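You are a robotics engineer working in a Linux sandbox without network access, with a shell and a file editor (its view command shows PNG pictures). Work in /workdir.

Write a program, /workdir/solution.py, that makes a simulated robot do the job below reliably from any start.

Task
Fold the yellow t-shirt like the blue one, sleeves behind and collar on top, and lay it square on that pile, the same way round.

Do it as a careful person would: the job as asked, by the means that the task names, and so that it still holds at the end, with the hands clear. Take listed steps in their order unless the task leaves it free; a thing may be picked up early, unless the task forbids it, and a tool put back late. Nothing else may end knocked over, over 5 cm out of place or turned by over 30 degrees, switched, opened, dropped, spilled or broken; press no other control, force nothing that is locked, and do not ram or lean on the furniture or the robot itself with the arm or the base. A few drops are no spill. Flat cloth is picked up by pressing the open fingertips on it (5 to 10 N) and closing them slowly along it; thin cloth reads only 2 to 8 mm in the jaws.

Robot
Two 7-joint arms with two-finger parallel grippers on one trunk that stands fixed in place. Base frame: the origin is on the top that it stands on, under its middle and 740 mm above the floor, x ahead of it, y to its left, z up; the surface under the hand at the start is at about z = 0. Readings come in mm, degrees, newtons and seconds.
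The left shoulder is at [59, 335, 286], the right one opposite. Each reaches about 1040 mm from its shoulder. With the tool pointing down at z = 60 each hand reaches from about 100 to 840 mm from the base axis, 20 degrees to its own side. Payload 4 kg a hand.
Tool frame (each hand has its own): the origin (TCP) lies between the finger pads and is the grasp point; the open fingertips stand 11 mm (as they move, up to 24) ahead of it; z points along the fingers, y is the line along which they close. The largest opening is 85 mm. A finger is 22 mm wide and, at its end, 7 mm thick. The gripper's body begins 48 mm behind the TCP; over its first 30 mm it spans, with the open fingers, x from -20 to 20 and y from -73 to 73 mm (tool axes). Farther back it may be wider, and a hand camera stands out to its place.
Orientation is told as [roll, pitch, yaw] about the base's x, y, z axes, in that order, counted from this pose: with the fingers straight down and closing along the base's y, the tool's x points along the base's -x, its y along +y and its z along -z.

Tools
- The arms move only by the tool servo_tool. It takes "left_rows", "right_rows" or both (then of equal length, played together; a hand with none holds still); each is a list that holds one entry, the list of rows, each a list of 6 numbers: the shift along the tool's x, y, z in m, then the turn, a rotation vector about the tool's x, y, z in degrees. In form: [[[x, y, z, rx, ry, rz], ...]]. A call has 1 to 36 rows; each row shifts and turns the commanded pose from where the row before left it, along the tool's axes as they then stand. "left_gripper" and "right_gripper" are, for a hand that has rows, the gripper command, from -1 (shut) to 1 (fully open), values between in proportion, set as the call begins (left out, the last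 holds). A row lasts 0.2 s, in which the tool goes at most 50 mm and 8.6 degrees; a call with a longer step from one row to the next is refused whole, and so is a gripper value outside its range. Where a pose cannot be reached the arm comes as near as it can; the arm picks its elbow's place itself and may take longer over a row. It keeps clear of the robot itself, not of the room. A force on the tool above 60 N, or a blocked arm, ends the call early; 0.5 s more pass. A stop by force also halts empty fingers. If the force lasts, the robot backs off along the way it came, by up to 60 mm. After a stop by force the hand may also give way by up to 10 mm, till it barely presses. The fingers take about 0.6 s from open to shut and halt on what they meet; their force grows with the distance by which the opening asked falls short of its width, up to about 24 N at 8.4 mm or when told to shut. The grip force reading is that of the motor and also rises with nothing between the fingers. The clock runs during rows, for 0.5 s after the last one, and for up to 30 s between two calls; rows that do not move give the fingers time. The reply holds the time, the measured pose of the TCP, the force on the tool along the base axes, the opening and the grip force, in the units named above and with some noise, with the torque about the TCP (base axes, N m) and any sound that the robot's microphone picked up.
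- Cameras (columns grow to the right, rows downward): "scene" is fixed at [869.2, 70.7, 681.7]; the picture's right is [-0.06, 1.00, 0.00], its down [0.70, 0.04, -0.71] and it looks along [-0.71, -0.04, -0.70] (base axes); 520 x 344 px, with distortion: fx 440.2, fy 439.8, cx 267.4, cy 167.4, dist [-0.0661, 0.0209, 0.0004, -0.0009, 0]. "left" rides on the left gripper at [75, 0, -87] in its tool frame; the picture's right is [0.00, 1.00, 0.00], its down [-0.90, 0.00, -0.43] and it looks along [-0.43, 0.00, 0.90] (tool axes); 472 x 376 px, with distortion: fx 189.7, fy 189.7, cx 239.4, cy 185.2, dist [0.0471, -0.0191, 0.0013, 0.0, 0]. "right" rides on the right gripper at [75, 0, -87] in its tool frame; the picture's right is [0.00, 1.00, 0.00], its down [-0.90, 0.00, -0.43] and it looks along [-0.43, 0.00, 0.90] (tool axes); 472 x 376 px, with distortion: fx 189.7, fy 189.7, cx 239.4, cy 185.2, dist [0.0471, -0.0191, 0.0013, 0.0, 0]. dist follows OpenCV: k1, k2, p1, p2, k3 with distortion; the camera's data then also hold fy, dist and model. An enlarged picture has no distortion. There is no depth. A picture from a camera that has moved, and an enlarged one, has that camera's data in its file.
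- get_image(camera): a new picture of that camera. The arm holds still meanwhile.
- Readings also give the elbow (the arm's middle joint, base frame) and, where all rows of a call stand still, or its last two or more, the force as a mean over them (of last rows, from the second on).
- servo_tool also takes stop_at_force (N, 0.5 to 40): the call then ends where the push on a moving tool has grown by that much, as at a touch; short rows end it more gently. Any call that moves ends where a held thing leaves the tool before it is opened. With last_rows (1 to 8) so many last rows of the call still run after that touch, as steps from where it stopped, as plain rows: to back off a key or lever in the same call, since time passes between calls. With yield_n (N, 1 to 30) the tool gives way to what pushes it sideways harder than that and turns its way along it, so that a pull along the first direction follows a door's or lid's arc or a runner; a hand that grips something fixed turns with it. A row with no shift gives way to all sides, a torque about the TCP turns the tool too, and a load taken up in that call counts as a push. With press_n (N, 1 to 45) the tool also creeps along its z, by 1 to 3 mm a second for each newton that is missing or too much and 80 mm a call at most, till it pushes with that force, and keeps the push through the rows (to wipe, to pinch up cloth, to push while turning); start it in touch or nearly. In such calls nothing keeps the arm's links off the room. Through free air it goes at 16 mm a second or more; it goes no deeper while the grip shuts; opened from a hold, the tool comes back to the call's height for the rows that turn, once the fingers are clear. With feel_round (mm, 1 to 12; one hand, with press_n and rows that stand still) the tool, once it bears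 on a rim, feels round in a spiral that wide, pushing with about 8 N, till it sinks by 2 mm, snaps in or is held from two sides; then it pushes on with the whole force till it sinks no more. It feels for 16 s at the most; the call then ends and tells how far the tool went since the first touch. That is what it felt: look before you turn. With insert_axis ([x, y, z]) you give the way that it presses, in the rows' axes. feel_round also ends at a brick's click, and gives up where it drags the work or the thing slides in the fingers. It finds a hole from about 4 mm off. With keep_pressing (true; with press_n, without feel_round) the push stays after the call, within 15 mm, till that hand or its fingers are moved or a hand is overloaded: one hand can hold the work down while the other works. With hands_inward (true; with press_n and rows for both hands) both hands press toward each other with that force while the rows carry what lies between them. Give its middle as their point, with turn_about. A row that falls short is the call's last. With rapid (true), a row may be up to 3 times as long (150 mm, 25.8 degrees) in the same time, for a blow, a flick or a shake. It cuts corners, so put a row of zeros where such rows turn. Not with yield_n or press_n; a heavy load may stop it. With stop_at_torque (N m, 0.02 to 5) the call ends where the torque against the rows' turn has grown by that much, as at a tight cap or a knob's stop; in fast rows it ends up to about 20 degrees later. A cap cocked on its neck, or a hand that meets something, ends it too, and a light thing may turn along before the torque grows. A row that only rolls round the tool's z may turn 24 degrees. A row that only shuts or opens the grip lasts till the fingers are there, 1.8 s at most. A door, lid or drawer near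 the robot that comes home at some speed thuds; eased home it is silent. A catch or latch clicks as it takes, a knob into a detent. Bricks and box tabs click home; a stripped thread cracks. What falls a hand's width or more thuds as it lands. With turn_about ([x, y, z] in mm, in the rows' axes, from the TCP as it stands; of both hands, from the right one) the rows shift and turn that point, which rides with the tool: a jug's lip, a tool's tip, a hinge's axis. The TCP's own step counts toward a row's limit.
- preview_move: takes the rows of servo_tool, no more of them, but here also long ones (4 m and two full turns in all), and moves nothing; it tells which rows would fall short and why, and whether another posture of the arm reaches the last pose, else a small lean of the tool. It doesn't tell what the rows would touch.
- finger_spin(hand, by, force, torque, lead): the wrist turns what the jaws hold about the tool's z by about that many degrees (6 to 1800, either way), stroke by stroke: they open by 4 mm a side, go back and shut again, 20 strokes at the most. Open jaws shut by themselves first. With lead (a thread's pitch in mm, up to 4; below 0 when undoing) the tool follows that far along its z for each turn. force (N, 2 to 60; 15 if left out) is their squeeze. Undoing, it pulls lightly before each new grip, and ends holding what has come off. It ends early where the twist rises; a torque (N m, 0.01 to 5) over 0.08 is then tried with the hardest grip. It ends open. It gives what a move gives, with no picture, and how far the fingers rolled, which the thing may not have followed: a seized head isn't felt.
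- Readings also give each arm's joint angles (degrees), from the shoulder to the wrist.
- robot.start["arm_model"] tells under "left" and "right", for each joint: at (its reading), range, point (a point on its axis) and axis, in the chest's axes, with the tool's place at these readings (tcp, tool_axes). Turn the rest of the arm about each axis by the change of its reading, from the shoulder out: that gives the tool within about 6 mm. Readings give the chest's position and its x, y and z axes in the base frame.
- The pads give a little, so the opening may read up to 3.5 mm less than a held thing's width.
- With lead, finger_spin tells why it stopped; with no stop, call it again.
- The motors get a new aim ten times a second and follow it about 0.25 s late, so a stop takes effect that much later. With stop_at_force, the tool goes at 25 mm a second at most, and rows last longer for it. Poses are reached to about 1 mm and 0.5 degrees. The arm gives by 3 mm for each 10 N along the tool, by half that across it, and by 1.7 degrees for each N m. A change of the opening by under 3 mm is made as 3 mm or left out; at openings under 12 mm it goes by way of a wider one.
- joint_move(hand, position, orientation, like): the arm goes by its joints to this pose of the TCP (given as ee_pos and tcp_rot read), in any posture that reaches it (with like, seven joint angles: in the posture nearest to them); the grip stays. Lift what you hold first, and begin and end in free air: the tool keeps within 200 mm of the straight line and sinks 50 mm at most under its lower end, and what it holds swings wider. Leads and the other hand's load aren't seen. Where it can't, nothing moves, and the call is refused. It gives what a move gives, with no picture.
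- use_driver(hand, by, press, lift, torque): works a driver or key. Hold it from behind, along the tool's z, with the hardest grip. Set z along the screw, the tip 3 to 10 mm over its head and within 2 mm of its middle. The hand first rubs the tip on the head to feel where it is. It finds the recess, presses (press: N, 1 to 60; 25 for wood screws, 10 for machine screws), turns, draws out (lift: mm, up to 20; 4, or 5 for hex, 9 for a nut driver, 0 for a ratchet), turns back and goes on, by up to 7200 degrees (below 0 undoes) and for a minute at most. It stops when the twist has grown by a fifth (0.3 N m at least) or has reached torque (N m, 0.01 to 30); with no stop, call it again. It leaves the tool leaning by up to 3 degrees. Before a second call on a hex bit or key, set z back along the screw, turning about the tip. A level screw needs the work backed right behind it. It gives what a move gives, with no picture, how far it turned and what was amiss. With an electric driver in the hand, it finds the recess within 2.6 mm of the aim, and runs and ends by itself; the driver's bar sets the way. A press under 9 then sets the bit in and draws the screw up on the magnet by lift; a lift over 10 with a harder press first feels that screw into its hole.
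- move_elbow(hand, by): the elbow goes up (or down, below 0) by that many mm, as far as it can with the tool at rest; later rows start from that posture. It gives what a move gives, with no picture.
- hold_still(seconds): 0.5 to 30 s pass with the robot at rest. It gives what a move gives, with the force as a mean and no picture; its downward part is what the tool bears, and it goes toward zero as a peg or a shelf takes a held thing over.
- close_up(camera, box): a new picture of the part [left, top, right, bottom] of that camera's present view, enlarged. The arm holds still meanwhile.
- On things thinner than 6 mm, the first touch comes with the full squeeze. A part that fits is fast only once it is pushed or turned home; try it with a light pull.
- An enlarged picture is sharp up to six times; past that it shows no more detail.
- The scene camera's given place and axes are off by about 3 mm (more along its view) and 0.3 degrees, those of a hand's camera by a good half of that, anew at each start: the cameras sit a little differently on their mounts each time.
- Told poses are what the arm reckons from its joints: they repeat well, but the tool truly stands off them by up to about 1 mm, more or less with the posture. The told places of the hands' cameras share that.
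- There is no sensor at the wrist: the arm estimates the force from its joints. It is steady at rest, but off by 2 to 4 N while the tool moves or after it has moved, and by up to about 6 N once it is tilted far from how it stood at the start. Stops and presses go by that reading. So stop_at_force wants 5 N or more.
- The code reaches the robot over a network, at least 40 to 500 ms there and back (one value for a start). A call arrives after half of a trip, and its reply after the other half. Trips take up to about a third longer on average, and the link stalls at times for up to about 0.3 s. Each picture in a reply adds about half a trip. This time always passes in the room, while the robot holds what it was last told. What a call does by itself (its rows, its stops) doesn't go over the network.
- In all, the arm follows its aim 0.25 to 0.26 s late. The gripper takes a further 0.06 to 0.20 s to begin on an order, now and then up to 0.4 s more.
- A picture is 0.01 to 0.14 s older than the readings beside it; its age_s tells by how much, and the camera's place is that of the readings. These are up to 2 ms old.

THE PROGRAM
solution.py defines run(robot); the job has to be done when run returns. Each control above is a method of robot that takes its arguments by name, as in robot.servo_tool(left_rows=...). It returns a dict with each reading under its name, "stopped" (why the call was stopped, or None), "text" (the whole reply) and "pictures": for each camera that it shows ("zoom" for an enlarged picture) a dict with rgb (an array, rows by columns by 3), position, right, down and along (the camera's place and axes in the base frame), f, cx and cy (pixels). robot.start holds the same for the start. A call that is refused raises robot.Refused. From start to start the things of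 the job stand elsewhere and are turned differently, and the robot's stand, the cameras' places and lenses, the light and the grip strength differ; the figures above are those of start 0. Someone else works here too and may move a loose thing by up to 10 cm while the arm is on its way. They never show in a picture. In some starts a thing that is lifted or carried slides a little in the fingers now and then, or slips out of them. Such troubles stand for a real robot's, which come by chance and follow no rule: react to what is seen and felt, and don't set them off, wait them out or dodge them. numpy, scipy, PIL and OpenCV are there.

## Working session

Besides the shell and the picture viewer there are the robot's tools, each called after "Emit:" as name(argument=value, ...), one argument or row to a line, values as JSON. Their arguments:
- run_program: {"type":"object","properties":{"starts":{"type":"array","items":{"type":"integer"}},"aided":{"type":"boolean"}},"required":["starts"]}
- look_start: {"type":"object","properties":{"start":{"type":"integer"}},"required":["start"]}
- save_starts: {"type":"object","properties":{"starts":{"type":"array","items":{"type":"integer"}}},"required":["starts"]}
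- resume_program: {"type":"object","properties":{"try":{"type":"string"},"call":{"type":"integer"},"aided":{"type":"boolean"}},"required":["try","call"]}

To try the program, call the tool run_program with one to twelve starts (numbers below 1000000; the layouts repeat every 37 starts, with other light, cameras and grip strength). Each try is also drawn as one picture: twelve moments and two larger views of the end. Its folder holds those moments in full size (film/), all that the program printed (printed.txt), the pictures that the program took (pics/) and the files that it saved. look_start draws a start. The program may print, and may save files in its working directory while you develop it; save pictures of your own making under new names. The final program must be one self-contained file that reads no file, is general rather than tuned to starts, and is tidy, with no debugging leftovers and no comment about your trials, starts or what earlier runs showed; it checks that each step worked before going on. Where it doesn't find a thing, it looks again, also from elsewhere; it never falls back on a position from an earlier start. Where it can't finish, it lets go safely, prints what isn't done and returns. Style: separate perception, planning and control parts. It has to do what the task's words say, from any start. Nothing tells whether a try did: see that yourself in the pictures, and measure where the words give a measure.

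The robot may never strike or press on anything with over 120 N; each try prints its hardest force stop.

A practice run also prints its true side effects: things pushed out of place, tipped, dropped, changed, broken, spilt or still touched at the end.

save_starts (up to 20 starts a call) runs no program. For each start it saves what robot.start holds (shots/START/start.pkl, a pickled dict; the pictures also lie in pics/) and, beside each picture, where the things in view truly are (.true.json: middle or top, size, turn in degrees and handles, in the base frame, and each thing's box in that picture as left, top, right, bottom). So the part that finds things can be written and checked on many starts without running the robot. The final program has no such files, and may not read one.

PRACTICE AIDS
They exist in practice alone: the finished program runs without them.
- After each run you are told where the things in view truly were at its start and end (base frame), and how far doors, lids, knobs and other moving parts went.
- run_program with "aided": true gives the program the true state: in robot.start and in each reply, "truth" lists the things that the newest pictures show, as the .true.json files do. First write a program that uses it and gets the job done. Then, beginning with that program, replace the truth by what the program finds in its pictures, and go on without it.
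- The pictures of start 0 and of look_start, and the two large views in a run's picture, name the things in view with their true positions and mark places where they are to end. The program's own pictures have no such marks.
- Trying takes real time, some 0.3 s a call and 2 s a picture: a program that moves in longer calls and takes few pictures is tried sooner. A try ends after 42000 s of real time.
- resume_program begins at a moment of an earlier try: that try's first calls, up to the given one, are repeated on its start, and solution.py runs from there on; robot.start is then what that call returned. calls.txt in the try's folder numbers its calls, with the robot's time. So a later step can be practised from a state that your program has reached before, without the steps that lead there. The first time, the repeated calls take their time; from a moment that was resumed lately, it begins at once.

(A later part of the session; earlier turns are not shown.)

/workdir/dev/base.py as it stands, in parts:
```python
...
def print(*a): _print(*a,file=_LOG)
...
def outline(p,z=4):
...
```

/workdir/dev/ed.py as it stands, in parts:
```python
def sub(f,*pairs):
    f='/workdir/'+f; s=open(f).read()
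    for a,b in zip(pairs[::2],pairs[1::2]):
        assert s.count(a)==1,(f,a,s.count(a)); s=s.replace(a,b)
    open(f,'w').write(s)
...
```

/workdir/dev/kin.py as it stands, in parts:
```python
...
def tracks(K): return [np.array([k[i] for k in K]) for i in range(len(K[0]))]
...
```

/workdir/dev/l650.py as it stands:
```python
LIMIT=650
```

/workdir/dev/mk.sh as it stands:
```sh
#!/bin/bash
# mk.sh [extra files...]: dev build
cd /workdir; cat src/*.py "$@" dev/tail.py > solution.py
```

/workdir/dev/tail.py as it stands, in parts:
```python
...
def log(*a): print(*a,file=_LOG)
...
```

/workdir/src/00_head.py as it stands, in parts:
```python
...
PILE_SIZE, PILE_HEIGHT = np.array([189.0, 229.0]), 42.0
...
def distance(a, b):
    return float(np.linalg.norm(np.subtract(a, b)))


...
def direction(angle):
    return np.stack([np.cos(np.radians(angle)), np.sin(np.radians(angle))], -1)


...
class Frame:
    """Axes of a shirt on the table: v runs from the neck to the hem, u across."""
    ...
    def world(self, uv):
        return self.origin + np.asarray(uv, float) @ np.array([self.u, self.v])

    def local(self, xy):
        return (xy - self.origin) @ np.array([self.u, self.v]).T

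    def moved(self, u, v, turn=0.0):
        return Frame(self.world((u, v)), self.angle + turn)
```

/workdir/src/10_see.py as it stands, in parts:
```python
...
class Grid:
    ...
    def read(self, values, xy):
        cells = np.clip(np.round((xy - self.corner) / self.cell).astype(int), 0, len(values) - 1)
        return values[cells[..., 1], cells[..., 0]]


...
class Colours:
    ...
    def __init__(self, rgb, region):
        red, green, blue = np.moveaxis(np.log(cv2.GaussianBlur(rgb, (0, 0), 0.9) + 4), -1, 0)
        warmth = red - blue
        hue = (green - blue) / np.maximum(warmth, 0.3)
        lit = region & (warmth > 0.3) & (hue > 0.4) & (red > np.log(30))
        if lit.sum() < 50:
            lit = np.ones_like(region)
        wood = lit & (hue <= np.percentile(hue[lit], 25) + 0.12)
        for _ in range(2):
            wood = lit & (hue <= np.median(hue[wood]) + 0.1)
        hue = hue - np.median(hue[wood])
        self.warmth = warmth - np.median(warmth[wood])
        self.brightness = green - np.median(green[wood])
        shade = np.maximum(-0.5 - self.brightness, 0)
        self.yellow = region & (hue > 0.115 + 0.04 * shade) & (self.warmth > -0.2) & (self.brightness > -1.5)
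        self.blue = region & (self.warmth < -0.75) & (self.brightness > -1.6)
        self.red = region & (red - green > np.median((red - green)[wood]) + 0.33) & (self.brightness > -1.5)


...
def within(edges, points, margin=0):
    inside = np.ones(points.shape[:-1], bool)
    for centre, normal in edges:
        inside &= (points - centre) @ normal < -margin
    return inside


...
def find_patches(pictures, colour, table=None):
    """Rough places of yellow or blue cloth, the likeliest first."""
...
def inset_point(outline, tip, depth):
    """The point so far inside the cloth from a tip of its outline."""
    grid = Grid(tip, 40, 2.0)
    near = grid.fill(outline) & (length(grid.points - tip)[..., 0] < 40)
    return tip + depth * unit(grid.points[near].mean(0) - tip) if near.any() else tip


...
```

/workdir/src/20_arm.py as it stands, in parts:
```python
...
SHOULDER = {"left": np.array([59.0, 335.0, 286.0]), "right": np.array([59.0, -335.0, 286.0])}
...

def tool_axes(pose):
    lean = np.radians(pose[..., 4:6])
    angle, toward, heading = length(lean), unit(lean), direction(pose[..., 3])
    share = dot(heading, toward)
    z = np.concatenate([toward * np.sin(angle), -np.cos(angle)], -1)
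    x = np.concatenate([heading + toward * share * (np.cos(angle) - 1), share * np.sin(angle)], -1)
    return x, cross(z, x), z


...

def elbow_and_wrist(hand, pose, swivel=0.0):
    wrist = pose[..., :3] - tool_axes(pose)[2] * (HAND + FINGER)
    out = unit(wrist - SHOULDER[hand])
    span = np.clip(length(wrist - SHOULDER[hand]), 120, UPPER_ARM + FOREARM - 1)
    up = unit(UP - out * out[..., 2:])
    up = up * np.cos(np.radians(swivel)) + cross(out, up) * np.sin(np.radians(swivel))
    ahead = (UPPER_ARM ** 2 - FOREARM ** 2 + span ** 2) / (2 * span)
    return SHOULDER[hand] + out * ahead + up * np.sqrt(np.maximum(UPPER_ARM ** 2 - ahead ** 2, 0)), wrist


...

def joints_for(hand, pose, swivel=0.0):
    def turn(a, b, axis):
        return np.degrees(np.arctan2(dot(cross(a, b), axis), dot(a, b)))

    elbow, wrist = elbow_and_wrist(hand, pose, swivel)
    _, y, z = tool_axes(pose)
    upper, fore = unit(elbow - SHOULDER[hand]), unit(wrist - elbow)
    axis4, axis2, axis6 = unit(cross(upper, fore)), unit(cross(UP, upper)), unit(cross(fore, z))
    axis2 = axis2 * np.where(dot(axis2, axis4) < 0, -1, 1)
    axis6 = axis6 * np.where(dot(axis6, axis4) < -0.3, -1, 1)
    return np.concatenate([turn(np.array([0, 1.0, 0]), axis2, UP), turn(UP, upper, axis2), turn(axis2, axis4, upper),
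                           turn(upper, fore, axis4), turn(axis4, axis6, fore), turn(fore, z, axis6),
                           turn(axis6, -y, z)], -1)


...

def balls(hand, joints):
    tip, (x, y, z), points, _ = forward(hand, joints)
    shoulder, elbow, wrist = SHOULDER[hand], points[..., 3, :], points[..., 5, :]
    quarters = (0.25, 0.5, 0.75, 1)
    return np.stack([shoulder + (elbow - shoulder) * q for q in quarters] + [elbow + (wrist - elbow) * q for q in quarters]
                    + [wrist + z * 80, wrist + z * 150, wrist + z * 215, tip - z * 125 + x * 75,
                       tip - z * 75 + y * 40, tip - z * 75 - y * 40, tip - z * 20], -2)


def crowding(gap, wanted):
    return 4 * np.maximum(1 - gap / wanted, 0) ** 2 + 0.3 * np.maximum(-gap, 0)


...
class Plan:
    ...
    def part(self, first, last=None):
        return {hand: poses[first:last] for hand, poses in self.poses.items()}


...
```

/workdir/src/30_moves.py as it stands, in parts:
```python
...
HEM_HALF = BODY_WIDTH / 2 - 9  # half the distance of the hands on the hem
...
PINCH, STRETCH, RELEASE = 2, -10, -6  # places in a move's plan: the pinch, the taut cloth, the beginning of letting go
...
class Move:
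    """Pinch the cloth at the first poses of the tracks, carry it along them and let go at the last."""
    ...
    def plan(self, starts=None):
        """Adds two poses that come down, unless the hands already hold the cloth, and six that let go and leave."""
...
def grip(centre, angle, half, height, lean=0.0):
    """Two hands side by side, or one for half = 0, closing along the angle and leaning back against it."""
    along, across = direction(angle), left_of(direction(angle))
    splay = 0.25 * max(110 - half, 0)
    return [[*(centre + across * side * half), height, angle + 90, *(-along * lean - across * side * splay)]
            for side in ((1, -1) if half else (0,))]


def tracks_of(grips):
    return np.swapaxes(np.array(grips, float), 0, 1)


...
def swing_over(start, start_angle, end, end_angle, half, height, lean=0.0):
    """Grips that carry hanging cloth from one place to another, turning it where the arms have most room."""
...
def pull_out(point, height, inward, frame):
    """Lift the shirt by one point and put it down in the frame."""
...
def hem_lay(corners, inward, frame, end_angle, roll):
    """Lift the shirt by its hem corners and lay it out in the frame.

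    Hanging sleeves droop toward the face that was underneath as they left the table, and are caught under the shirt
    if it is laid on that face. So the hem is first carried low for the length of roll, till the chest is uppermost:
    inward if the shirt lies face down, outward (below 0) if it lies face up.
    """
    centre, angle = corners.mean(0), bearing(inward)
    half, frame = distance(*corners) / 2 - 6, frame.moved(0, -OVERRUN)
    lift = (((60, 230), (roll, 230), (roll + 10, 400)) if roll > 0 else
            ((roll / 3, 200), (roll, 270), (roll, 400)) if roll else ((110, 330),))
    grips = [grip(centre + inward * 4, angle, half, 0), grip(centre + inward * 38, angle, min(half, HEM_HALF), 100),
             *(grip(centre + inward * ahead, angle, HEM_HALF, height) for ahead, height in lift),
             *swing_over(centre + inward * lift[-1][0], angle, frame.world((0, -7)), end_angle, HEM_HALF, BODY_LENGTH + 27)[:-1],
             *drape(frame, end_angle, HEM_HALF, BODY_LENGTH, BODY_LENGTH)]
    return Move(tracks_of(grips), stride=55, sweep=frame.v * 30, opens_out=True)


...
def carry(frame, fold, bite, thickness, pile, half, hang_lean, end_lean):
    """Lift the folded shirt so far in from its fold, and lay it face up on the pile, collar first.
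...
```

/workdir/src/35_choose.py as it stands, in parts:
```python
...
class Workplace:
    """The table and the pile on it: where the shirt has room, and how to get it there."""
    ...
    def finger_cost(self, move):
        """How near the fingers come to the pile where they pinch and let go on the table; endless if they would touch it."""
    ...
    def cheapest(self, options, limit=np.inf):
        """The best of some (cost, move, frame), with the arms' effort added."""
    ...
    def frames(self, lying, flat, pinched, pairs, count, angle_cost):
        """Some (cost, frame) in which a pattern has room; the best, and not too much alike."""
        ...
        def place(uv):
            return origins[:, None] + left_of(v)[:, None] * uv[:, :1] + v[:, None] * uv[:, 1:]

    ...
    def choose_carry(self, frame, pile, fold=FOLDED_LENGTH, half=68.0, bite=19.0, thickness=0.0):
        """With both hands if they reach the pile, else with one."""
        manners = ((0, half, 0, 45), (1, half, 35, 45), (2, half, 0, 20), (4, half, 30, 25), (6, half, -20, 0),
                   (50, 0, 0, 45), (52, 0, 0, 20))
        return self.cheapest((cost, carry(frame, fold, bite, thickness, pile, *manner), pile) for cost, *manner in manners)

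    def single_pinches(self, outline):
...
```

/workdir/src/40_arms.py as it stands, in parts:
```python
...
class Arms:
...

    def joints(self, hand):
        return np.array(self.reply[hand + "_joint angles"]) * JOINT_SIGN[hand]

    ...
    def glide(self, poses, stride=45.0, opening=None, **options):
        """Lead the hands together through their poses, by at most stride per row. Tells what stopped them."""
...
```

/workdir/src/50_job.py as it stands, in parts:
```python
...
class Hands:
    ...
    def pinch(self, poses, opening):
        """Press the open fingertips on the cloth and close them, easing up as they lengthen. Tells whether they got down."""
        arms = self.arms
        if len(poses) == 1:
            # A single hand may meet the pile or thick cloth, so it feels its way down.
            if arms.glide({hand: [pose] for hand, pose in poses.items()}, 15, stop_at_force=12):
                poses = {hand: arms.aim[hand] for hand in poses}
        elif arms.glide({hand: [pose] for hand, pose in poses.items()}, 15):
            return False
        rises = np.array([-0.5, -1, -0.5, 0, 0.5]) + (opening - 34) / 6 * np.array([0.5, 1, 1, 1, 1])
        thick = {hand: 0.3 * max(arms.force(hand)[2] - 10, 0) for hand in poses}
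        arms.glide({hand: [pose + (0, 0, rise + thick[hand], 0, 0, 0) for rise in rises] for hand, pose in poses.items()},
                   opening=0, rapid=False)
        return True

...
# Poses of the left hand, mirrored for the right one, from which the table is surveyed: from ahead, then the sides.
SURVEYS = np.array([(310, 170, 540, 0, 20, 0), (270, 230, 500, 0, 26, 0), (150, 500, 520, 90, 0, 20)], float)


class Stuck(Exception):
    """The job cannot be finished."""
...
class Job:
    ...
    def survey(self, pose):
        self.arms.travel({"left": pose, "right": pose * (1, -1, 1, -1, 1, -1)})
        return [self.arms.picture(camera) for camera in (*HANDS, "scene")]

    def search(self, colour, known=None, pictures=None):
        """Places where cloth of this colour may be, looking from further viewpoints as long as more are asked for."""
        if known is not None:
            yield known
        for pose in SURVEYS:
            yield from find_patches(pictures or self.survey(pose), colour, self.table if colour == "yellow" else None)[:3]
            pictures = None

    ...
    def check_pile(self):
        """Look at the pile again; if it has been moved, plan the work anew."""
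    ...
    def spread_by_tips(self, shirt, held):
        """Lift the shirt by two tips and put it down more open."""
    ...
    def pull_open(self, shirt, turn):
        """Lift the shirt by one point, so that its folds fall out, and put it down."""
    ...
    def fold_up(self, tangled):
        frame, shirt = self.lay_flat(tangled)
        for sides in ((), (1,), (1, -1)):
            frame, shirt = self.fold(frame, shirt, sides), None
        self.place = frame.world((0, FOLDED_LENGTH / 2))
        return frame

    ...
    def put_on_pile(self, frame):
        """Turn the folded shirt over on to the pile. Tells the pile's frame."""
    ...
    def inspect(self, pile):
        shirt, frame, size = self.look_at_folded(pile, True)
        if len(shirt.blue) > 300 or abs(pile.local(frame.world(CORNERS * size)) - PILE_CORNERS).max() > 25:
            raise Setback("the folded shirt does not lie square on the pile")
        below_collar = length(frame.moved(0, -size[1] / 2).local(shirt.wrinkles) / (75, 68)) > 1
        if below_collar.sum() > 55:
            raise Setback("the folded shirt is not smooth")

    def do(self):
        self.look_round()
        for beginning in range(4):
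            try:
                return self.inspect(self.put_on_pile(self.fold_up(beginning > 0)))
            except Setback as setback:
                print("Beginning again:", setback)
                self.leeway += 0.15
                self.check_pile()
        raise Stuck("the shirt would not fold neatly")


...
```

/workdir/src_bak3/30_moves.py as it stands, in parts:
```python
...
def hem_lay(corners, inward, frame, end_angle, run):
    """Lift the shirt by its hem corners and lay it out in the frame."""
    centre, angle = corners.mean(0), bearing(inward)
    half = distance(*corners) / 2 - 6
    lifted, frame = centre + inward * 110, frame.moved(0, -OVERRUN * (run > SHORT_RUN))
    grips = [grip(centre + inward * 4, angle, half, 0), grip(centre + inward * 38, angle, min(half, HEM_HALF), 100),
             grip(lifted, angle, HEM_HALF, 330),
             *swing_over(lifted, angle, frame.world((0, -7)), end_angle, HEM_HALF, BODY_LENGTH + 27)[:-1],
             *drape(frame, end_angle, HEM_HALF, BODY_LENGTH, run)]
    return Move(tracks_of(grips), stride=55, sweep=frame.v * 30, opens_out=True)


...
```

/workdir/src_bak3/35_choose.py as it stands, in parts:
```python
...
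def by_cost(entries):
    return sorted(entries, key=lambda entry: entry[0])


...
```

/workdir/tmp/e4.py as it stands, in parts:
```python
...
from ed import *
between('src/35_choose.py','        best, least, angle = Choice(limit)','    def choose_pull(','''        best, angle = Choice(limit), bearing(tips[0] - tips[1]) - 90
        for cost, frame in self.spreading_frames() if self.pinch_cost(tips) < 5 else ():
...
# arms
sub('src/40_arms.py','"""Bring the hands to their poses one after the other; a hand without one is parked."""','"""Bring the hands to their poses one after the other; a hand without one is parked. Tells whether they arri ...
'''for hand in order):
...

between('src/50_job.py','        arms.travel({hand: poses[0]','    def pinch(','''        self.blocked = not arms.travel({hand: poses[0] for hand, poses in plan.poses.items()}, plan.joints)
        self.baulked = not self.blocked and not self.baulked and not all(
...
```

```bash
cd /workdir && python3 dev/folds.py runs/041_start2350 && cat dev/t_plan.py
```

```text
import sys,pickle,time
exec(''.join(open('src/'+f).read() for f in('00_head.py','10_see.py','20_arm.py','30_moves.py','35_choose.py')))
LL=pickle.load(open('tmp/layouts.pkl','rb')); tiles=[]
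for n in map(int,sys.argv[1:]):
    L=LL[n]; t=time.time(); W=Workplace(L['table'],Frame(*L['pile'])); R=W.folding_frames; T=[time.time()-t]
    im=np.zeros((260,200,3),'u1'); c=lambda q:np.round((np.asarray(q)-(-100,-650))/5).astype(int)
    cv2.fillPoly(im,[c(L['table'])],(60,60,60)); cv2.fillPoly(im,[c(W.pile.world(PILE_CORNERS))],(200,100,0))
    for f,r in FEET: cv2.circle(im,tuple(c(f).tolist()),r//5,(255,255,255),-1)
    cv2.fillPoly(im,[c(L['outline'])],(0,120,120))
    tips=tip_pairs(L['outline'])[0]; t=time.time(); S=W.choose_spread(tips,180); T.append(time.time()-t); F=R[0][0]
    box=np.array([(-158,0),(158,0),(158,280),(-158,280)]); msg='%d F %.1f %s %d'%(n,F,R[0][1].origin.round(),R[0][1].angle)
    for name,col in (('S',(0,0,255)),('T',(0,255,0))):
        if not S.move: msg+=' | %s none'%name; break
        cv2.polylines(im,[c(S.frame.world(box))],True,col,1)
        D=W.choose_flat_lay(S.frame.world(mirrored([(150,10)])),S.frame.v,False)
        msg+=' | %s %.1f/%.1f %d D %.1f/%.1f'%(name,S.cost,S.plan.cost,S.frame.angle,D.cost,D.plan.cost if D.plan else -1)
        if name=='S': t=time.time(); S=W.choose_spread(S.frame.world([(-205,250),(205,250)]),360); T.append(time.time()-t)
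    cv2.polylines(im,[c(R[0][1].world(PATTERN))],True,(0,255,255),1)
    print(msg,np.round(T).astype(int),flush=True)
    cv2.putText(im,str(n),(2,14),0,.5,(255,255,255)); tiles.append(im)
while len(tiles)%9: tiles.append(tiles[0]*0)
cv2.imwrite('tmp/m%s.jpg'%sys.argv[1],np.vstack([np.hstack(tiles[i:i+9]) for i in range(0,len(tiles),9)]))
```

```bash
cd /workdir && cat > dev/t_c19.py <<'EOF'
import sys,pickle,time
exec(''.join(open('src/'+f).read() for f in('00_head.py','10_see.py','20_arm.py','30_moves.py','35_choose.py')))
table=np.array([[842, 138], [396, 600], [-40, 600], [-40, -600], [104, -600]],float)
pile=Frame(np.array([486.,47]),345.4)
for fr in (Frame(np.array([291.,-102]),102.8).moved(0,-110), Frame(np.array([296.,-239]),100)):
    for manner in ((69,0,45),(69,35,45),(69,0,20),(69,30,25),(69,-20,0),(60,0,45),(75,0,45),(75,35,45)):
        m=carry(fr,221,19,4.2,pile,*manner); p=m.plan(); print(manner,round(p.cost,1))
EOF
OMP_NUM_THREADS=1 python3 dev/t_c19.py
```

```text
(69, 0, 45) 1.0
(69, 35, 45) 1.0
(69, 0, 20) 0.6
(69, 30, 25) 0.6
(69, -20, 0) 0.6
(60, 0, 45) 1.1
(75, 0, 45) 0.8
(75, 35, 45) 0.9
(69, 0, 45) 1.3
(69, 35, 45) 1.3
(69, 0, 20) 0.9
(69, 30, 25) 0.9
(69, -20, 0) 0.9
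(60, 0, 45) 1.6
(75, 0, 45) 1.2
(75, 35, 45) 1.2
```

View /workdir/tmp/a.png

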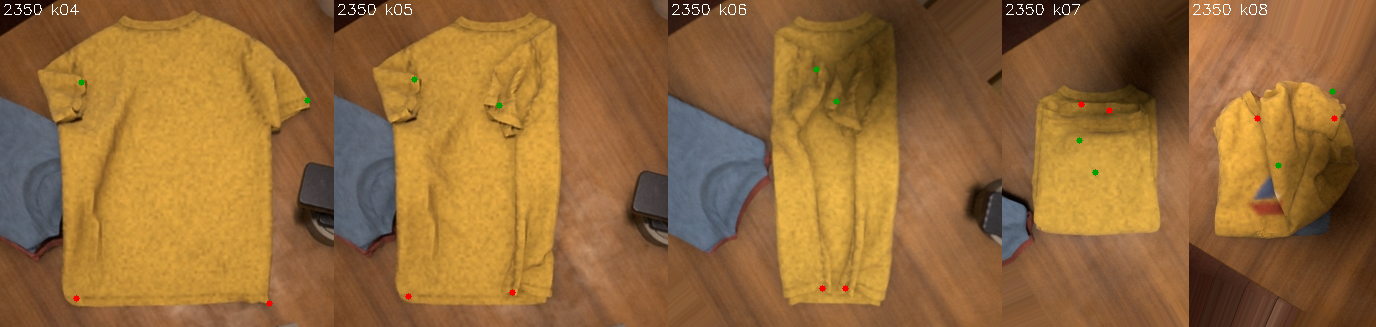

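```bash
cd /workdir && cat >> dev/t_c19.py <<'EOF'
W=Workplace.__new__(Workplace); W.pile=pile
fr=Frame(np.array([291.,-102]),102.8).moved(0,-110)
for half in (69,62,55,48):
    m=carry(fr,221,19,4.2,pile,half,0,45); print(half,W.finger_cost(m),m.plan().cost, pile.local(m.tracks[:,0,:2]).round())
EOF
OMP_NUM_THREADS=1 python3 dev/t_c19.py | tail -8
```

```text
69 inf 0.960726806536163 [[ -80. -132.]
 [-143. -255.]]
62 3.2546111169101954 1.0766168086733594 [[ -83. -138.]
 [-140. -249.]]
55 0.8710894764660495 1.8488392460330407 [[ -86. -145.]
 [-137. -242.]]
48 8.595287654939721e-05 2.895204366983897 [[ -90. -151.]
 [-134. -236.]]
```

```bash
cd /workdir && ls -d runs/*start2232 runs/*start2239 && python3 dev/folds.py runs/*start2232 runs/*start2239 && for d in runs/*start2232 runs/*start2239; do grep -E "SIDE|STRIP|FOLDED" $d/log.txt | tail -7; done
```

```text
runs/034_start2232
runs/034_start2239
  SIDE [[223.0, 117.0], [140.0, 425.0]]
  SIDE [[160.0, 81.0], [146.0, 427.0]]
  SIDE [[161.0, 82.0], [146.0, 427.0]]
  SIDE [[225.0, 119.0], [139.0, 422.0]]
  STRIP [ -0.  70. 435.   0.]
  FOLDED (302,-98,106.0) [181. 216.] flaw 0.85 rel [ -4.4 122.3]
  FOLDED (601,106,340.8) [189. 228.] flaw 1.02 rel [4.4 4. ]
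  SIDE [[224.0, 106.0], [141.0, 426.0]]
  SIDE [[161.0, 101.0], [150.0, 429.0]]
  SIDE [[161.0, 101.0], [150.0, 429.0]]
  SIDE [[223.0, 110.0], [139.0, 422.0]]
  STRIP [  0.  72. 436.   0.]
  FOLDED (324,337,235.0) [172. 214.] flaw 0.70 rel [ -1.  117.8]
  FOLDED (485,40,341.1) [174. 227.] flaw 0.72 rel [-5.6 -0.3]
```

View /workdir/tmp/a.png

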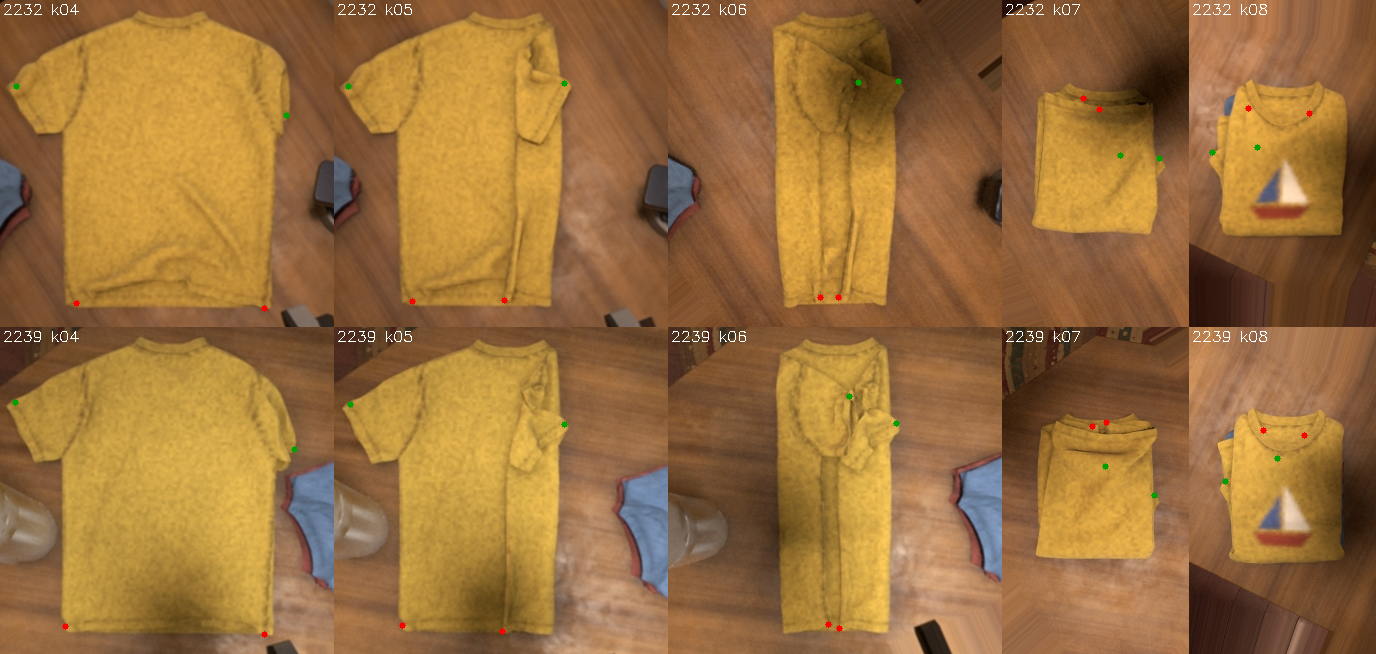

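```bash
cd /workdir && cat > dev/t_tuck.py <<'EOF'
import re,glob,sys
R=[]
for d in sorted(sum((glob.glob('runs/%s_start*'%a) for a in sys.argv[1:]),[])):
    try: L=open(d+'/log.txt').read()
    except: continue
    for m in re.finditer(r'MATCH \S+ (\S+) (\S+) .*\n  flaw (\S+)\n  SIDE \[\[(\S+), (\S+)\].*\n  SIDE \[\[(\S+), (\S+)\].*\n',L):
        rest=L[m.end():]; f=re.findall(r'FOLDED \S+ \[.*?\] flaw (\S+)',rest)[:2]
        R.append((min(float(m[4]),float(m[6])),float(m[2]),d[5:],f))
for r in sorted(R)[:26]: print(r)
print(len(R))
EOF
python3 dev/t_tuck.py 033 034 035 036 037 038 039 040 041
```

```text
(155.0, 64.0, '041_start2331', ['0.41', '0.43'])
(158.0, 61.3, '041_start2356', ['0.90', '0.61'])
(160.0, 55.9, '034_start2232', ['0.85', '1.02'])
(161.0, 55.2, '034_start2239', ['0.70', '0.72'])
(162.0, 64.2, '036_start2302', ['0.39', '0.43'])
(166.0, 61.1, '036_start2300', ['0.51', '0.50'])
(167.0, 53.6, '036_start2319', ['0.55', '1.54'])
(167.0, 60.8, '034_start2231', ['0.43', '0.72'])
(172.0, 59.5, '033_start2207', ['0.36', '0.31'])
(173.0, 44.4, '041_start2350', ['0.50'])
(174.0, 52.1, '035_start2258', ['0.41', '0.43'])
(175.0, 44.9, '041_start2338', ['0.37', '0.48'])
(175.0, 45.2, '041_start2409', ['0.66', '0.76'])
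(175.0, 51.3, '036_start2297', ['0.33', '0.44'])
(175.0, 53.6, '034_start2236', ['0.44', '0.42'])
(177.0, 45.5, '035_start2268', ['0.50', '0.47'])
(178.0, 45.2, '041_start2350', ['0.36', '1.11'])
(178.0, 50.7, '034_start2223', ['0.30', '0.44'])
(179.0, 48.4, '033_start2219', ['0.85', '0.60'])
(179.0, 48.4, '036_start2303', ['0.42', '0.56'])
(181.0, 46.8, '033_start2184', ['0.81', '0.49'])
(183.0, 43.9, '033_start2198', ['0.36', '0.66'])
(184.0, 45.1, '035_start2276', ['0.52', '0.49'])
(185.0, 41.3, '033_start2196', ['0.46', '0.48'])
(188.0, 36.2, '034_start2233', ['0.43', '0.46'])
(188.0, 38.6, '035_start2279', ['0.43', '0.88'])
67
```

```bash
cd /workdir && rm -rf src_bak7 && cp -r src src_bak7 && cat dev/ed.py && python3 - <<'EOF'
import sys; sys.path.insert(0,'dev')
from ed import *
sub('src/35_choose.py',
'''        """With both hands if they reach the pile, else with one."""
        manners = ((0, half, 0, 45), (1, half, 35, 45), (2, half, 0, 20), (4, half, 30, 25), (6, half, -20, 0),
                   (50, 0, 0, 45), (52, 0, 0, 20))
        return self.cheapest((cost, carry(frame, fold, bite, thickness, pile, *manner), pile) for cost, *manner in manners)
''',
'''        """With both hands, closer together if the pile is in the way of one; with a single hand as a last resort."""
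        manners = ((0, half, 0, 45), (1, half, 35, 45), (2, half, 0, 20), (4, half, 30, 25), (6, half, -20, 0),
                   (7, half - 10, 0, 45), (10, half - 20, 0, 45), (12, half - 20, 0, 20), (50, 0, 0, 45), (52, 0, 0, 20))
        return self.cheapest((cost, carry(frame, fold, bite, thickness, pile, *manner), pile)
                             for cost, *manner in manners)
''')
sub('src/50_job.py','below_collar.sum() > 55','below_collar.sum() > 120',
'''        for beginning in range(4):
            try:
                return self.inspect(self.put_on_pile(self.fold_up(beginning > 0)))
            except Setback as setback:
                print("Beginning again:", setback)
                self.leeway += 0.15
                self.check_pile()
        raise Stuck("the shirt would not fold neatly")
''',
'''        for beginning in range(1, BEGINNINGS + 1):
            try:
                return self.inspect(self.put_on_pile(self.fold_up(tangled=beginning > 1)))
            except Setback as setback:
                if beginning == BEGINNINGS or self.arms.clock() > LAST_BEGINNING:
                    raise Stuck(setback) from setback
                print("Beginning again:", setback)
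                self.leeway += 0.15
                self.check_pile()
''',
'''(150, 500, 520, 90, 0, 20)], float)
''','''(150, 500, 520, 90, 0, 20)], float)
BEGINNINGS, LAST_BEGINNING = 4, 1600.0  # how often the folding is begun at most, and till what time on the clock
''')
sub('src/40_arms.py','''    def joints(self, hand):''','''    def clock(self):
        return self.reply["clock"]

    def joints(self, hand):''')
EOF
awk 'length>120 {print FILENAME":"FNR": "$0}' src/*.py
```

```text
def sub(f,*pairs):
    f='/workdir/'+f; s=open(f).read()
    for a,b in zip(pairs[::2],pairs[1::2]):
        assert s.count(a)==1,(f,a,s.count(a)); s=s.replace(a,b)
    open(f,'w').write(s)
def between(f,a,b,new):
    f='/workdir/'+f; s=open(f).read(); i=s.index(a); j=s.index(b,i) if b else len(s); open(f,'w').write(s[:i]+new+s[j:])
src/10_see.py:158:         inside = usable & within(edges, grid.points, 45) & (abs(grid.points[..., 1]) < 600) & (grid.points[..., 0] > 250)
src/10_see.py:237:             edges = np.array([[np.median(flank) for flank in flanks], [np.percentile(ends[0], 15), np.percentile(ends[1], 85)]])
src/10_see.py:376:     return np.array([inset_point(outline, outline[np.argmax(outline @ (across * side + inward / 5))], 17) for side in (1, -1)])
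src/20_arm.py:134:     return np.stack([shoulder + (elbow - shoulder) * q for q in quarters] + [elbow + (wrist - elbow) * q for q in quarters]
src/20_arm.py:264:         found.append((np.nanmin(cost) + distance(target[:2], SHOULDER[hand][:2]) / 150, hand, poses[np.nanargmin(cost)]))
src/30_moves.py:132:              *swing_over(centre + inward * lift[-1][0], angle, frame.world((0, -7)), end_angle, HEM_HALF, BODY_LENGTH + 27)[:-1],
src/30_moves.py:171:     steps = ((-11, 190 - bite, 0), (22, 177 - bite, 0.1), (102, 127 - bite, 0.4), (held - 45, 60, 0.8), (held - 16, 16, 1))
src/30_moves.py:172:     grips += [grip(collar_end.world((0, v)), end_angle, half, PILE_HEIGHT + height, hang_lean + (end_lean - hang_lean) * share)
src/35_choose.py:66:         """How near the fingers come to the pile where they pinch and let go on the table; endless if they would touch it."""
src/35_choose.py:136:         """Some (cost, frame) for a short lay by the sleeves; either hand reaches a hem best if it points at the robot."""
src/35_choose.py:141:         frames = self.frames(body, body[body[:, 1] < 70], pinched, pairs, 30, lambda angle: 2 * direction(angle)[:, 0] ** 2)
src/35_choose.py:162:         return self.cheapest((cost / 4, pull_out(point, height, inward, frame), frame) for cost, frame in self.folding_frames[:6])
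src/35_choose.py:175:         The spread turns the shirt face down more smoothly, moves it to a better place, and lets a caught pleat fall out.
src/35_choose.py:202:                    (7, half - 10, 0, 45), (10, half - 20, 0, 45), (12, half - 20, 0, 20), (50, 0, 0, 45), (52, 0, 0, 20))
src/40_arms.py:94:         """Bring the hands to their poses one after the other; a hand without one is parked. Tells whether they arrived."""
src/50_job.py:39:         """Press the open fingertips on the cloth and close them, easing up as they lengthen. Tells whether they got down."""
src/50_job.py:49:         arms.glide({hand: [pose + (0, 0, rise + thick[hand], 0, 0, 0) for rise in rises] for hand, pose in poses.items()},
src/50_job.py:87:         narrow, wide = (distance(*(poses[step, :2] for poses in plan.poses.values())) for step in (STRETCH - 1, STRETCH))
src/50_job.py:95:             narrower = Move(tracks_of(lay[:1] + lay)).plan({hand: (arms.aim[hand], arms.joints(hand)) for hand in plan.poses})
src/50_job.py:96:             plan.poses = {hand: np.vstack([poses[:STRETCH], narrower.poses[hand][1:]]) for hand, poses in plan.poses.items()}
src/50_job.py:143:             yield from find_patches(pictures or self.survey(pose), colour, self.table if colour == "yellow" else None)[:3]
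src/50_job.py:205:         """Make a move that lifts the shirt and lays it in a frame. Tells where the hands let go, or None if it failed."""
src/50_job.py:261:                 held = self.pull_open(shirt, turn) if held is None or shakes % 8 == 0 else self.spread_by_tips(shirt, held)
```

```bash
cd /workdir && python3 - <<'EOF'
import sys; sys.path.insert(0,'dev')
from ed import *
sub('src/10_see.py',
'''    for _ in range(2):
        inside = usable & within(edges, grid.points, 45) & (abs(grid.points[..., 1]) < 600) & (grid.points[..., 0] > 250)
''','''    ahead = usable & (abs(grid.points[..., 1]) < 600) & (grid.points[..., 0] > 250)
    for _ in range(2):
        inside = ahead & within(edges, grid.points, 45)
''',
'''            edges = np.array([[np.median(flank) for flank in flanks], [np.percentile(ends[0], 15), np.percentile(ends[1], 85)]])
''','''            edges = np.array([[np.median(flank) for flank in flanks],
                              [np.percentile(ends[0], 15), np.percentile(ends[1], 85)]])
''',
'''    return np.array([inset_point(outline, outline[np.argmax(outline @ (across * side + inward / 5))], 17) for side in (1, -1)])
''','''    tips = [outline[np.argmax(outline @ (across * side + inward / 5))] for side in (1, -1)]
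    return np.array([inset_point(outline, tip, 17) for tip in tips])
''')
sub('src/20_arm.py',
'''def balls(hand, joints):
''','''def balls(hand, joints):
    """Middles of the balls that stand for the upper arm, the forearm, the hand, its camera and its fingers."""
''',
'''    return np.stack([shoulder + (elbow - shoulder) * q for q in quarters] + [elbow + (wrist - elbow) * q for q in quarters]
''','''    return np.stack([shoulder + (elbow - shoulder) * q for q in quarters]
                    + [elbow + (wrist - elbow) * q for q in quarters]
''',
'''        found.append((np.nanmin(cost) + distance(target[:2], SHOULDER[hand][:2]) / 150, hand, poses[np.nanargmin(cost)]))
    return [(hand, pose) for _, hand, pose in sorted(found, key=lambda entry: entry[0])]
''','''        best = np.nanargmin(cost)
        found.append((cost[best] + distance(target[:2], SHOULDER[hand][:2]) / 150, hand, poses[best]))
    return [(hand, pose) for _, hand, pose in by_cost(found)]
''',
'''def tool_axes(pose):
''','''def tool_axes(pose):
    """The tool's x, y and z axes in a pose."""
''',
'''def elbow_and_wrist(hand, pose, swivel=0.0):
''','''def elbow_and_wrist(hand, pose, swivel=0.0):
    """Their places in a pose, with the elbow swung so far round from its highest place."""
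''',
'''def joints_for(hand, pose, swivel=0.0):
''','''def joints_for(hand, pose, swivel=0.0):
    """The seven joint angles that give a pose."""

''',
'''def crowding(gap, wanted):
''','''def crowding(gap, wanted):
    """A cost that begins where a gap is smaller than wanted, and rises steeply once it is closed."""
''')
sub('src/30_moves.py',
'''    grips = [grip(centre + inward * 4, angle, half, 0), grip(centre + inward * 38, angle, min(half, HEM_HALF), 100),
''','''    lifted = centre + inward * lift[-1][0]
    grips = [grip(centre + inward * 4, angle, half, 0), grip(centre + inward * 38, angle, min(half, HEM_HALF), 100),
''',
'''*swing_over(centre + inward * lift[-1][0], angle,''','''*swing_over(lifted, angle,''',
'''    steps = ((-11, 190 - bite, 0), (22, 177 - bite, 0.1), (102, 127 - bite, 0.4), (held - 45, 60, 0.8), (held - 16, 16, 1))
    grips += [grip(collar_end.world((0, v)), end_angle, half, PILE_HEIGHT + height, hang_lean + (end_lean - hang_lean) * share)
              for v, height, share in steps]
''','''    steps = ((-11, 190 - bite), (22, 177 - bite), (102, 127 - bite), (held - 45, 60), (held - 16, 16))
    leans = hang_lean + (end_lean - hang_lean) * np.array([0, 0.1, 0.4, 0.8, 1])
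    grips += [grip(collar_end.world((0, v)), end_angle, half, PILE_HEIGHT + height, lean)
              for (v, height), lean in zip(steps, leans)]
''')
sub('src/35_choose.py',
'''"""How near the fingers come to the pile where they pinch and let go on the table; endless if they would touch it."""''',
'''"""How near the fingers come to the pile as they pinch and let go on the table; endless if they touch it."""''',
'''"""Some (cost, frame) for a short lay by the sleeves; either hand reaches a hem best if it points at the robot."""''',
'''"""Some (cost, frame) for a short lay by the sleeves; both hands reach the hem best if it faces the robot."""''',
'''        frames = self.frames(body, body[body[:, 1] < 70], pinched, pairs, 30, lambda angle: 2 * direction(angle)[:, 0] ** 2)
''','''        frames = self.frames(body, body[body[:, 1] < 70], pinched, pairs, 30,
                             lambda angle: 2 * direction(angle)[:, 0] ** 2)
''',
'''        return self.cheapest((cost / 4, pull_out(point, height, inward, frame), frame) for cost, frame in self.folding_frames[:6])
''','''        return self.cheapest((cost / 4, pull_out(point, height, inward, frame), frame)
                             for cost, frame in self.folding_frames[:6])
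''',
'''The spread turns the shirt face down more smoothly, moves it to a better place, and lets a caught pleat fall out.''',
'''The spread turns the shirt face down more smoothly, moves it to a better place, and lets a pleat fall out.''',
'''                   (7, half - 10, 0, 45), (10, half - 20, 0, 45), (12, half - 20, 0, 20), (50, 0, 0, 45), (52, 0, 0, 20))
''','''                   (7, half - 10, 0, 45), (10, half - 20, 0, 45), (12, half - 20, 0, 20),
                   (50, 0, 0, 45), (52, 0, 0, 20))
''')
sub('src/40_arms.py',
'''"""Bring the hands to their poses one after the other; a hand without one is parked. Tells whether they arrived."""''',
'''"""Bring the hands to their poses in turn; a hand without one is parked. Tells whether they arrived."""''')
sub('src/50_job.py',
'''"""Press the open fingertips on the cloth and close them, easing up as they lengthen. Tells whether they got down."""''',
'''"""Press the open fingertips on the cloth and close them. Tells whether they got down to it."""''',
'''        rises = np.array([-0.5, -1, -0.5, 0, 0.5])''','''        # The fingers lengthen as they close, so the hands ease up meanwhile.
        rises = np.array([-0.5, -1, -0.5, 0, 0.5])''',
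'''        arms.glide({hand: [pose + (0, 0, rise + thick[hand], 0, 0, 0) for rise in rises] for hand, pose in poses.items()},
                   opening=0, rapid=False)
''','''        arms.glide({hand: [pose + (0, 0, rise + thick[hand], 0, 0, 0) for rise in rises]
                    for hand, pose in poses.items()}, opening=0, rapid=False)
''',
'''        narrow, wide = (distance(*(poses[step, :2] for poses in plan.poses.values())) for step in (STRETCH - 1, STRETCH))
''','''        one, other = plan.poses.values()
        narrow, wide = (distance(one[step, :2], other[step, :2]) for step in (STRETCH - 1, STRETCH))
''',
'''            narrower = Move(tracks_of(lay[:1] + lay)).plan({hand: (arms.aim[hand], arms.joints(hand)) for hand in plan.poses})
            plan.poses = {hand: np.vstack([poses[:STRETCH], narrower.poses[hand][1:]]) for hand, poses in plan.poses.items()}
''','''            starts = {hand: (arms.aim[hand], arms.joints(hand)) for hand in plan.poses}
            rest = Move(tracks_of(lay[:1] + lay)).plan(starts).part(1)
            plan.poses = {hand: np.vstack([poses[:STRETCH], rest[hand]]) for hand, poses in plan.poses.items()}
''',
'''        for pose in SURVEYS:
            yield from find_patches(pictures or self.survey(pose), colour, self.table if colour == "yellow" else None)[:3]
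''','''        table = self.table if colour == "yellow" else None
        for pose in SURVEYS:
            yield from find_patches(pictures or self.survey(pose), colour, table)[:3]
''',
'''        """Make a move that lifts the shirt and lays it in a frame. Tells where the hands let go, or None if it failed."""
''','''        """Lift the shirt and lay it in a frame. Tells where the hands let go, or None if the move failed."""
''',
'''                held = self.pull_open(shirt, turn) if held is None or shakes % 8 == 0 else self.spread_by_tips(shirt, held)
''','''                by_one_point = held is None or shakes % 8 == 0
                held = self.pull_open(shirt, turn) if by_one_point else self.spread_by_tips(shirt, held)
''')
EOF
awk 'length>120 {print FILENAME":"FNR": "$0}' src/*.py; cat dev/lint.py; cat src/*.py > tmp/final.py; python3 dev/lint.py; python3 -m pyflakes tmp/final.py 2>&1 | head
```

```text
"""undefined / unused names in the final build"""
import ast,glob,builtins,symtable,re
src=''.join(open(f).read() for f in sorted(glob.glob('src/*.py'))); top=symtable.symtable(src,'s','exec')
defined={s.get_name() for s in top.get_symbols() if s.is_assigned() or s.is_imported() or s.is_namespace()}|set(dir(builtins))
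def walk(t):
    for s in t.get_symbols():
        if s.is_global() and s.is_referenced() and s.get_name() not in defined: print('undefined',s.get_name(),'in',t.get_name())
    for c in t.get_children(): walk(c)
walk(top)
tree=ast.parse(src); attrs={n.attr for n in ast.walk(tree) if isinstance(n,ast.Attribute)}; names={n.id for n in ast.walk(tree) if isinstance(n,ast.Name) and isinstance(n.ctx,ast.Load)}
for n in ast.walk(tree):
    if isinstance(n,(ast.FunctionDef,ast.ClassDef)) and n.name not in attrs|names and not n.name.startswith('__'): print('unused',n.name)
for s in top.get_symbols():
    if s.is_assigned() and s.get_name() not in names and not s.is_namespace(): print('unused',s.get_name())
own={n.name for n in ast.walk(tree) if isinstance(n,ast.FunctionDef)}|{n.attr for n in ast.walk(tree) if isinstance(n,ast.Attribute) and isinstance(n.ctx,ast.Store)}
for m in set(re.findall(r'\b(?:self|work|workplace|arms|hands)\.(\w+)',src))-own: print('attr?',m)
print(len(src.splitlines()),'lines; longest',max(map(len,src.splitlines())),'; >120:',sum(len(l)>120 for l in src.splitlines()))
attr? move
attr? origin
attr? tracks
attr? angle
attr? sweep
attr? stiffness
1705 lines; longest 120 ; >120: 0
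python3.13: No module named pyflakes
```

```bash
cd /workdir && dev/mk.sh dev/l650.py && python3 -c "import ast;ast.parse(open('solution.py').read())"
```

```text
(no output)
```

Emit:
run_program(
  starts=[2461,2442],
  aided=true,
)

```text
start 2461: the program ran to its end; ended at 654 s after 223 calls; force stops 0; side effects: none; picture: runs/042_start2461/film.png
truly, at the start (base frame, mm): yellow t-shirt middle [245.0, -158.0, 31.0], its own corners (two of the hem, then the upper outer ends) [[275.0, -169.0, 2.0], [257.0, -145.0, 1.0], [242.0, -52.0, 1.0], [197.0, -251.0, 2.0]], the middle of its top edge [192.0, -157.0, 2.0], 21% lying open; folded blue t-shirt middle [482.0, 48.0, 31.0], turned 74.0 degrees; folded red t-shirt middle [477.0, 61.0, 10.0], turned 72.0 degrees
truly, at the end (base frame, mm): yellow t-shirt middle [322.0, 309.0, 14.0], its own corners (two of the hem, then the upper outer ends) [[383.0, 385.0, 4.0], [345.0, 392.0, 7.0], [345.0, 353.0, 6.0], [361.0, 322.0, 9.0]], the middle of its top edge [385.0, 394.0, 2.0], 25% lying open; folded blue t-shirt middle [482.0, 48.0, 31.0], turned 74.0 degrees; folded red t-shirt middle [477.0, 61.0, 10.0], turned 72.0 degrees
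Beginning again: the folded shirt does not lie square on the pile
dev limit

start 2442: the program ran to its end; ended at 556 s after 210 calls; force stops 0; side effects: none; picture: runs/042_start2442/film.png
truly, at the start (base frame, mm): yellow t-shirt middle [473.0, 36.0, 31.0], its own corners (two of the hem, then the upper outer ends) [[505.0, 40.0, 2.0], [478.0, 53.0, 1.0], [419.0, 128.0, 1.0], [476.0, -69.0, 2.0]], the middle of its top edge [427.0, 11.0, 2.0], 21% lying open; folded blue t-shirt middle [540.0, 350.0, 31.0], turned 64.0 degrees; folded red t-shirt middle [536.0, 356.0, 10.0], turned 61.0 degrees
truly, at the end (base frame, mm): yellow t-shirt middle [550.0, 345.0, 56.0], its own corners (two of the hem, then the upper outer ends) [[450.0, 338.0, 53.0], [494.0, 418.0, 58.0], [490.0, 356.0, 62.0], [532.0, 403.0, 68.0]], the middle of its top edge [454.0, 396.0, 43.0], 27% lying open; folded blue t-shirt middle [540.0, 350.0, 31.0], turned 64.0 degrees; folded red t-shirt middle [536.0, 356.0, 10.0], turned 61.0 degrees
The yellow shirt lies folded on the pile.
```

```bash
cd /workdir; for s in 2461 2442; do echo "== $s"; grep -v -E "^# [0-9]+ (joint|servo|pic)" runs/042_start$s/log.txt | grep -v -E "SIDE|flaw 0|== take" | cut -c1-150 | head -60; done
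```

```text
== 2461
  PILE (483,43,345.1)
  TABLE [[849, 139], [387, 600], [-40, 600], [-40, -600], [110, -600]]
  FRAMES 4s [('16.7', '(395,443,235.0)'), ('18.4', '(446,407,230.0)'), ('19.1', '(362,486,245.0)')]
  SHIRT k01 (30791, True, 209, 0)
  HEM None
== SPREAD [[244.0, -46.0], [271.0, -261.0]] cost 12.7 plan 3.6 (73,35,355.0) 180 15s
  MOVED? k02
  PILE (483,43,345.5)
  SHIRT k03 (30755, True, 204, 0)
  HEM None
== SPREAD [[238.0, -51.0], [268.0, -266.0]] cost 12.2 plan 5.0 (142,-240,50.0) 180 12s
  SHIRT k04 (93124, True, 0, 1012)
  HEM [[54.0, -105.0], [276.0, -317.0]]
== HEMLAY 2s up False cost 5.7 plan 4.0 (446,407,230.0) rest None roll 376
  SHIRT k05 (150433, True, 0, 5874)
  MATCH (439,428,231.8) 7.7 22.7 [256. 118.]
  MATCH (438,428,231.8) 7.7 22.8 [256. 118.]
  SHIRT k06 (109059, True, 0, 0)
  MATCH (435,426,233.5) 3.6 12.8 [ 7. 13.]
  SHIRT k07 (73343, True, 0, 0)
  MATCH (423,429,234.1) 3.0 11.8 [17. 12.]
  STRIP [  0.  71. 437.   0.]
  PILE (483,43,345.5)
  SHIRT k08 (35725, True, 0, 0)
  CARRY [[0, -23], [0, -42]]
  SHIRT k09 (38153, True, 603, 0)
  PILE None
  PILE None
  SHIRT k10 (40207, True, 639, 0)
  HEM None
== PULL [415.0, 33.0] cost 4.2 plan 0.2 (395,443,235.0)
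  SHIRT k11 (50050, True, 0, 0)
  HEM None
== SPREAD [[394.0, 323.0], [123.0, 34.0]] cost 7.4 plan 2.4 (142,-240,50.0) 180 13s
  SHIRT k12 (89358, True, 0, 685)
  HEM None
== SPREAD [[94.0, -137.0], [158.0, 110.0]] cost 10.1 plan 1.6 (73,35,355.0) 180 16s
  SHIRT k13 (90721, True, 513, 3318)
  HEM [[343.0, -131.0], [376.0, 169.0]]
== SPREAD [[106.0, 160.0], [67.0, -120.0]] cost 8.4 plan 3.2 (142,-240,50.0) 360 5s
  SHIRT k14 (104313, True, 0, 1338)
  HEM [[35.0, -153.0], [264.0, -347.0]]
== HEMLAY 1s up False cost 5.9 plan 4.1 (446,407,230.0) rest None roll 376
  SHIRT k15 (137831, True, 0, 4242)
  MATCH (410,421,234.9) 10.8 37.1 [238. 102.]
  MATCH (404,424,236.1) 9.9 33.1 [-238.  102.]
  SHIRT k16 (100531, True, 0, 0)
  MATCH (400,421,237.6) 10.5 43.9 [-238.  102.]
  flaw 1.14
  SHIRT k17 (70737, True, 0, 0)
  MATCH (390,422,237.7) 5.6 13.6 [15. 14.]
  STRIP [ -1.  69. 437.   0.]
END real 3090 s
== 2442
  PILE (543,349,335.2)
  TABLE [[750, -418], [750, 600], [-40, 600], [-40, -418]]
  FRAMES 8s [('1.0', '(351,-229,70.0)'), ('1.0', '(557,-155,135.0)'), ('1.1', '(569,140,220.0)')]
  SHIRT k01 (30464, True, 270, 0)
  HEM None
== SPREAD [[418.0, 131.0], [547.0, -39.0]] cost 0.2 plan 0.2 (402,125,270.0) 180 2s
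  SHIRT k02 (73755, True, 36, 0)
  HEM [[515.0, 121.0], [215.0, 64.0]]
== HEMLAY 2s up False cost 0.4 plan 1.3 (351,-229,70.0) rest None roll 376
  SHIRT k03 (145990, True, 587, 0)
  MATCH (356,-224,71.1) 5.0 20.4 [-238.  102.]
  HEM [[647.0, 142.0], [352.0, 238.0]]
== SPREAD [[185.0, -48.0], [578.0, -198.0]] cost 0.3 plan 0.7 (402,125,270.0) 360 2s
  SHIRT k04 (99356, True, 0, 0)
  HEM None
== SPREAD [[276.0, 132.0], [598.0, -146.0]] cost 0.2 plan 0.3 (402,125,270.0) 180 2s
  SHIRT k05 (67195, True, 0, 0)
  HEM None
== SPREAD [[289.0, 112.0], [608.0, -156.0]] cost 0.2 plan 0.3 (402,125,270.0) 180 2s
  SHIRT k06 (98322, True, 0, 0)
  HEM [[540.0, 115.0], [258.0, 120.0]]
== HEMLAY 2s up False cost 0.1 plan 0.7 (351,-229,70.0) rest None roll 375
  SHIRT k07 (132362, True, 0, 0)
  MATCH (366,-209,68.6) 17.9 38.7 [158. 438.]
  flaw 2.39
  HEM [[652.0, 121.0], [380.0, 218.0]]
== HEMLAY 2s up False cost 0.1 plan 0.6 (351,-229,70.0) rest None roll 376
  SHIRT k08 (126086, True, 0, 0)
  MATCH (363,-207,69.9) 24.6 47.0 [238. 102.]
  flaw 2.17
  HEM [[640.0, 137.0], [368.0, 217.0]]
== SPREAD [[562.0, -187.0], [236.0, -18.0]] cost 0.2 plan 0.3 (402,125,270.0) 360 2s
  SHIRT k09 (128450, True, 0, 0)
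  HEM [[569.0, 153.0], [276.0, 133.0]]
== HEMLAY 2s up False cost 0.1 plan 0.7 (351,-229,70.0) rest None roll 375
  SHIRT k10 (131217, True, 0, 0)
  MATCH (365,-216,71.4) 20.5 56.7 [238. 102.]
  flaw 1.25
  HEM [[638.0, 139.0], [361.0, 245.0]]
== HEMLAY 2s up False cost 0.1 plan 0.6 (351,-229,70.0) rest None roll 376
  SHIRT k11 (139387, True, 0, 0)
  MATCH (374,-216,71.7) 10.5 24.2 [-238.  102.]
  MATCH (374,-217,71.8) 10.6 24.5 [-238.  102.]
  SHIRT k12 (102619, True, 0, 0)
  MATCH (377,-218,73.9) 9.2 28.6 [-238.  102.]
  SHIRT k13 (71042, True, 0, 0)
  MATCH (388,-217,74.9) 6.0 22.6 [-7. 22.]
  STRIP [ -0.  67. 433.   0.]
  PILE (543,350,335.5)
  SHIRT k14 (35890, True, 0, 0)
  CARRY [[0, -24], [0, -36]]
  SHIRT k15 (37943, True, 582, 0)
END real 2805 s
```

```bash
cd /workdir && python3 dev/folds.py runs/042_start2461 runs/042_start2442
```

```text
(no output)
```

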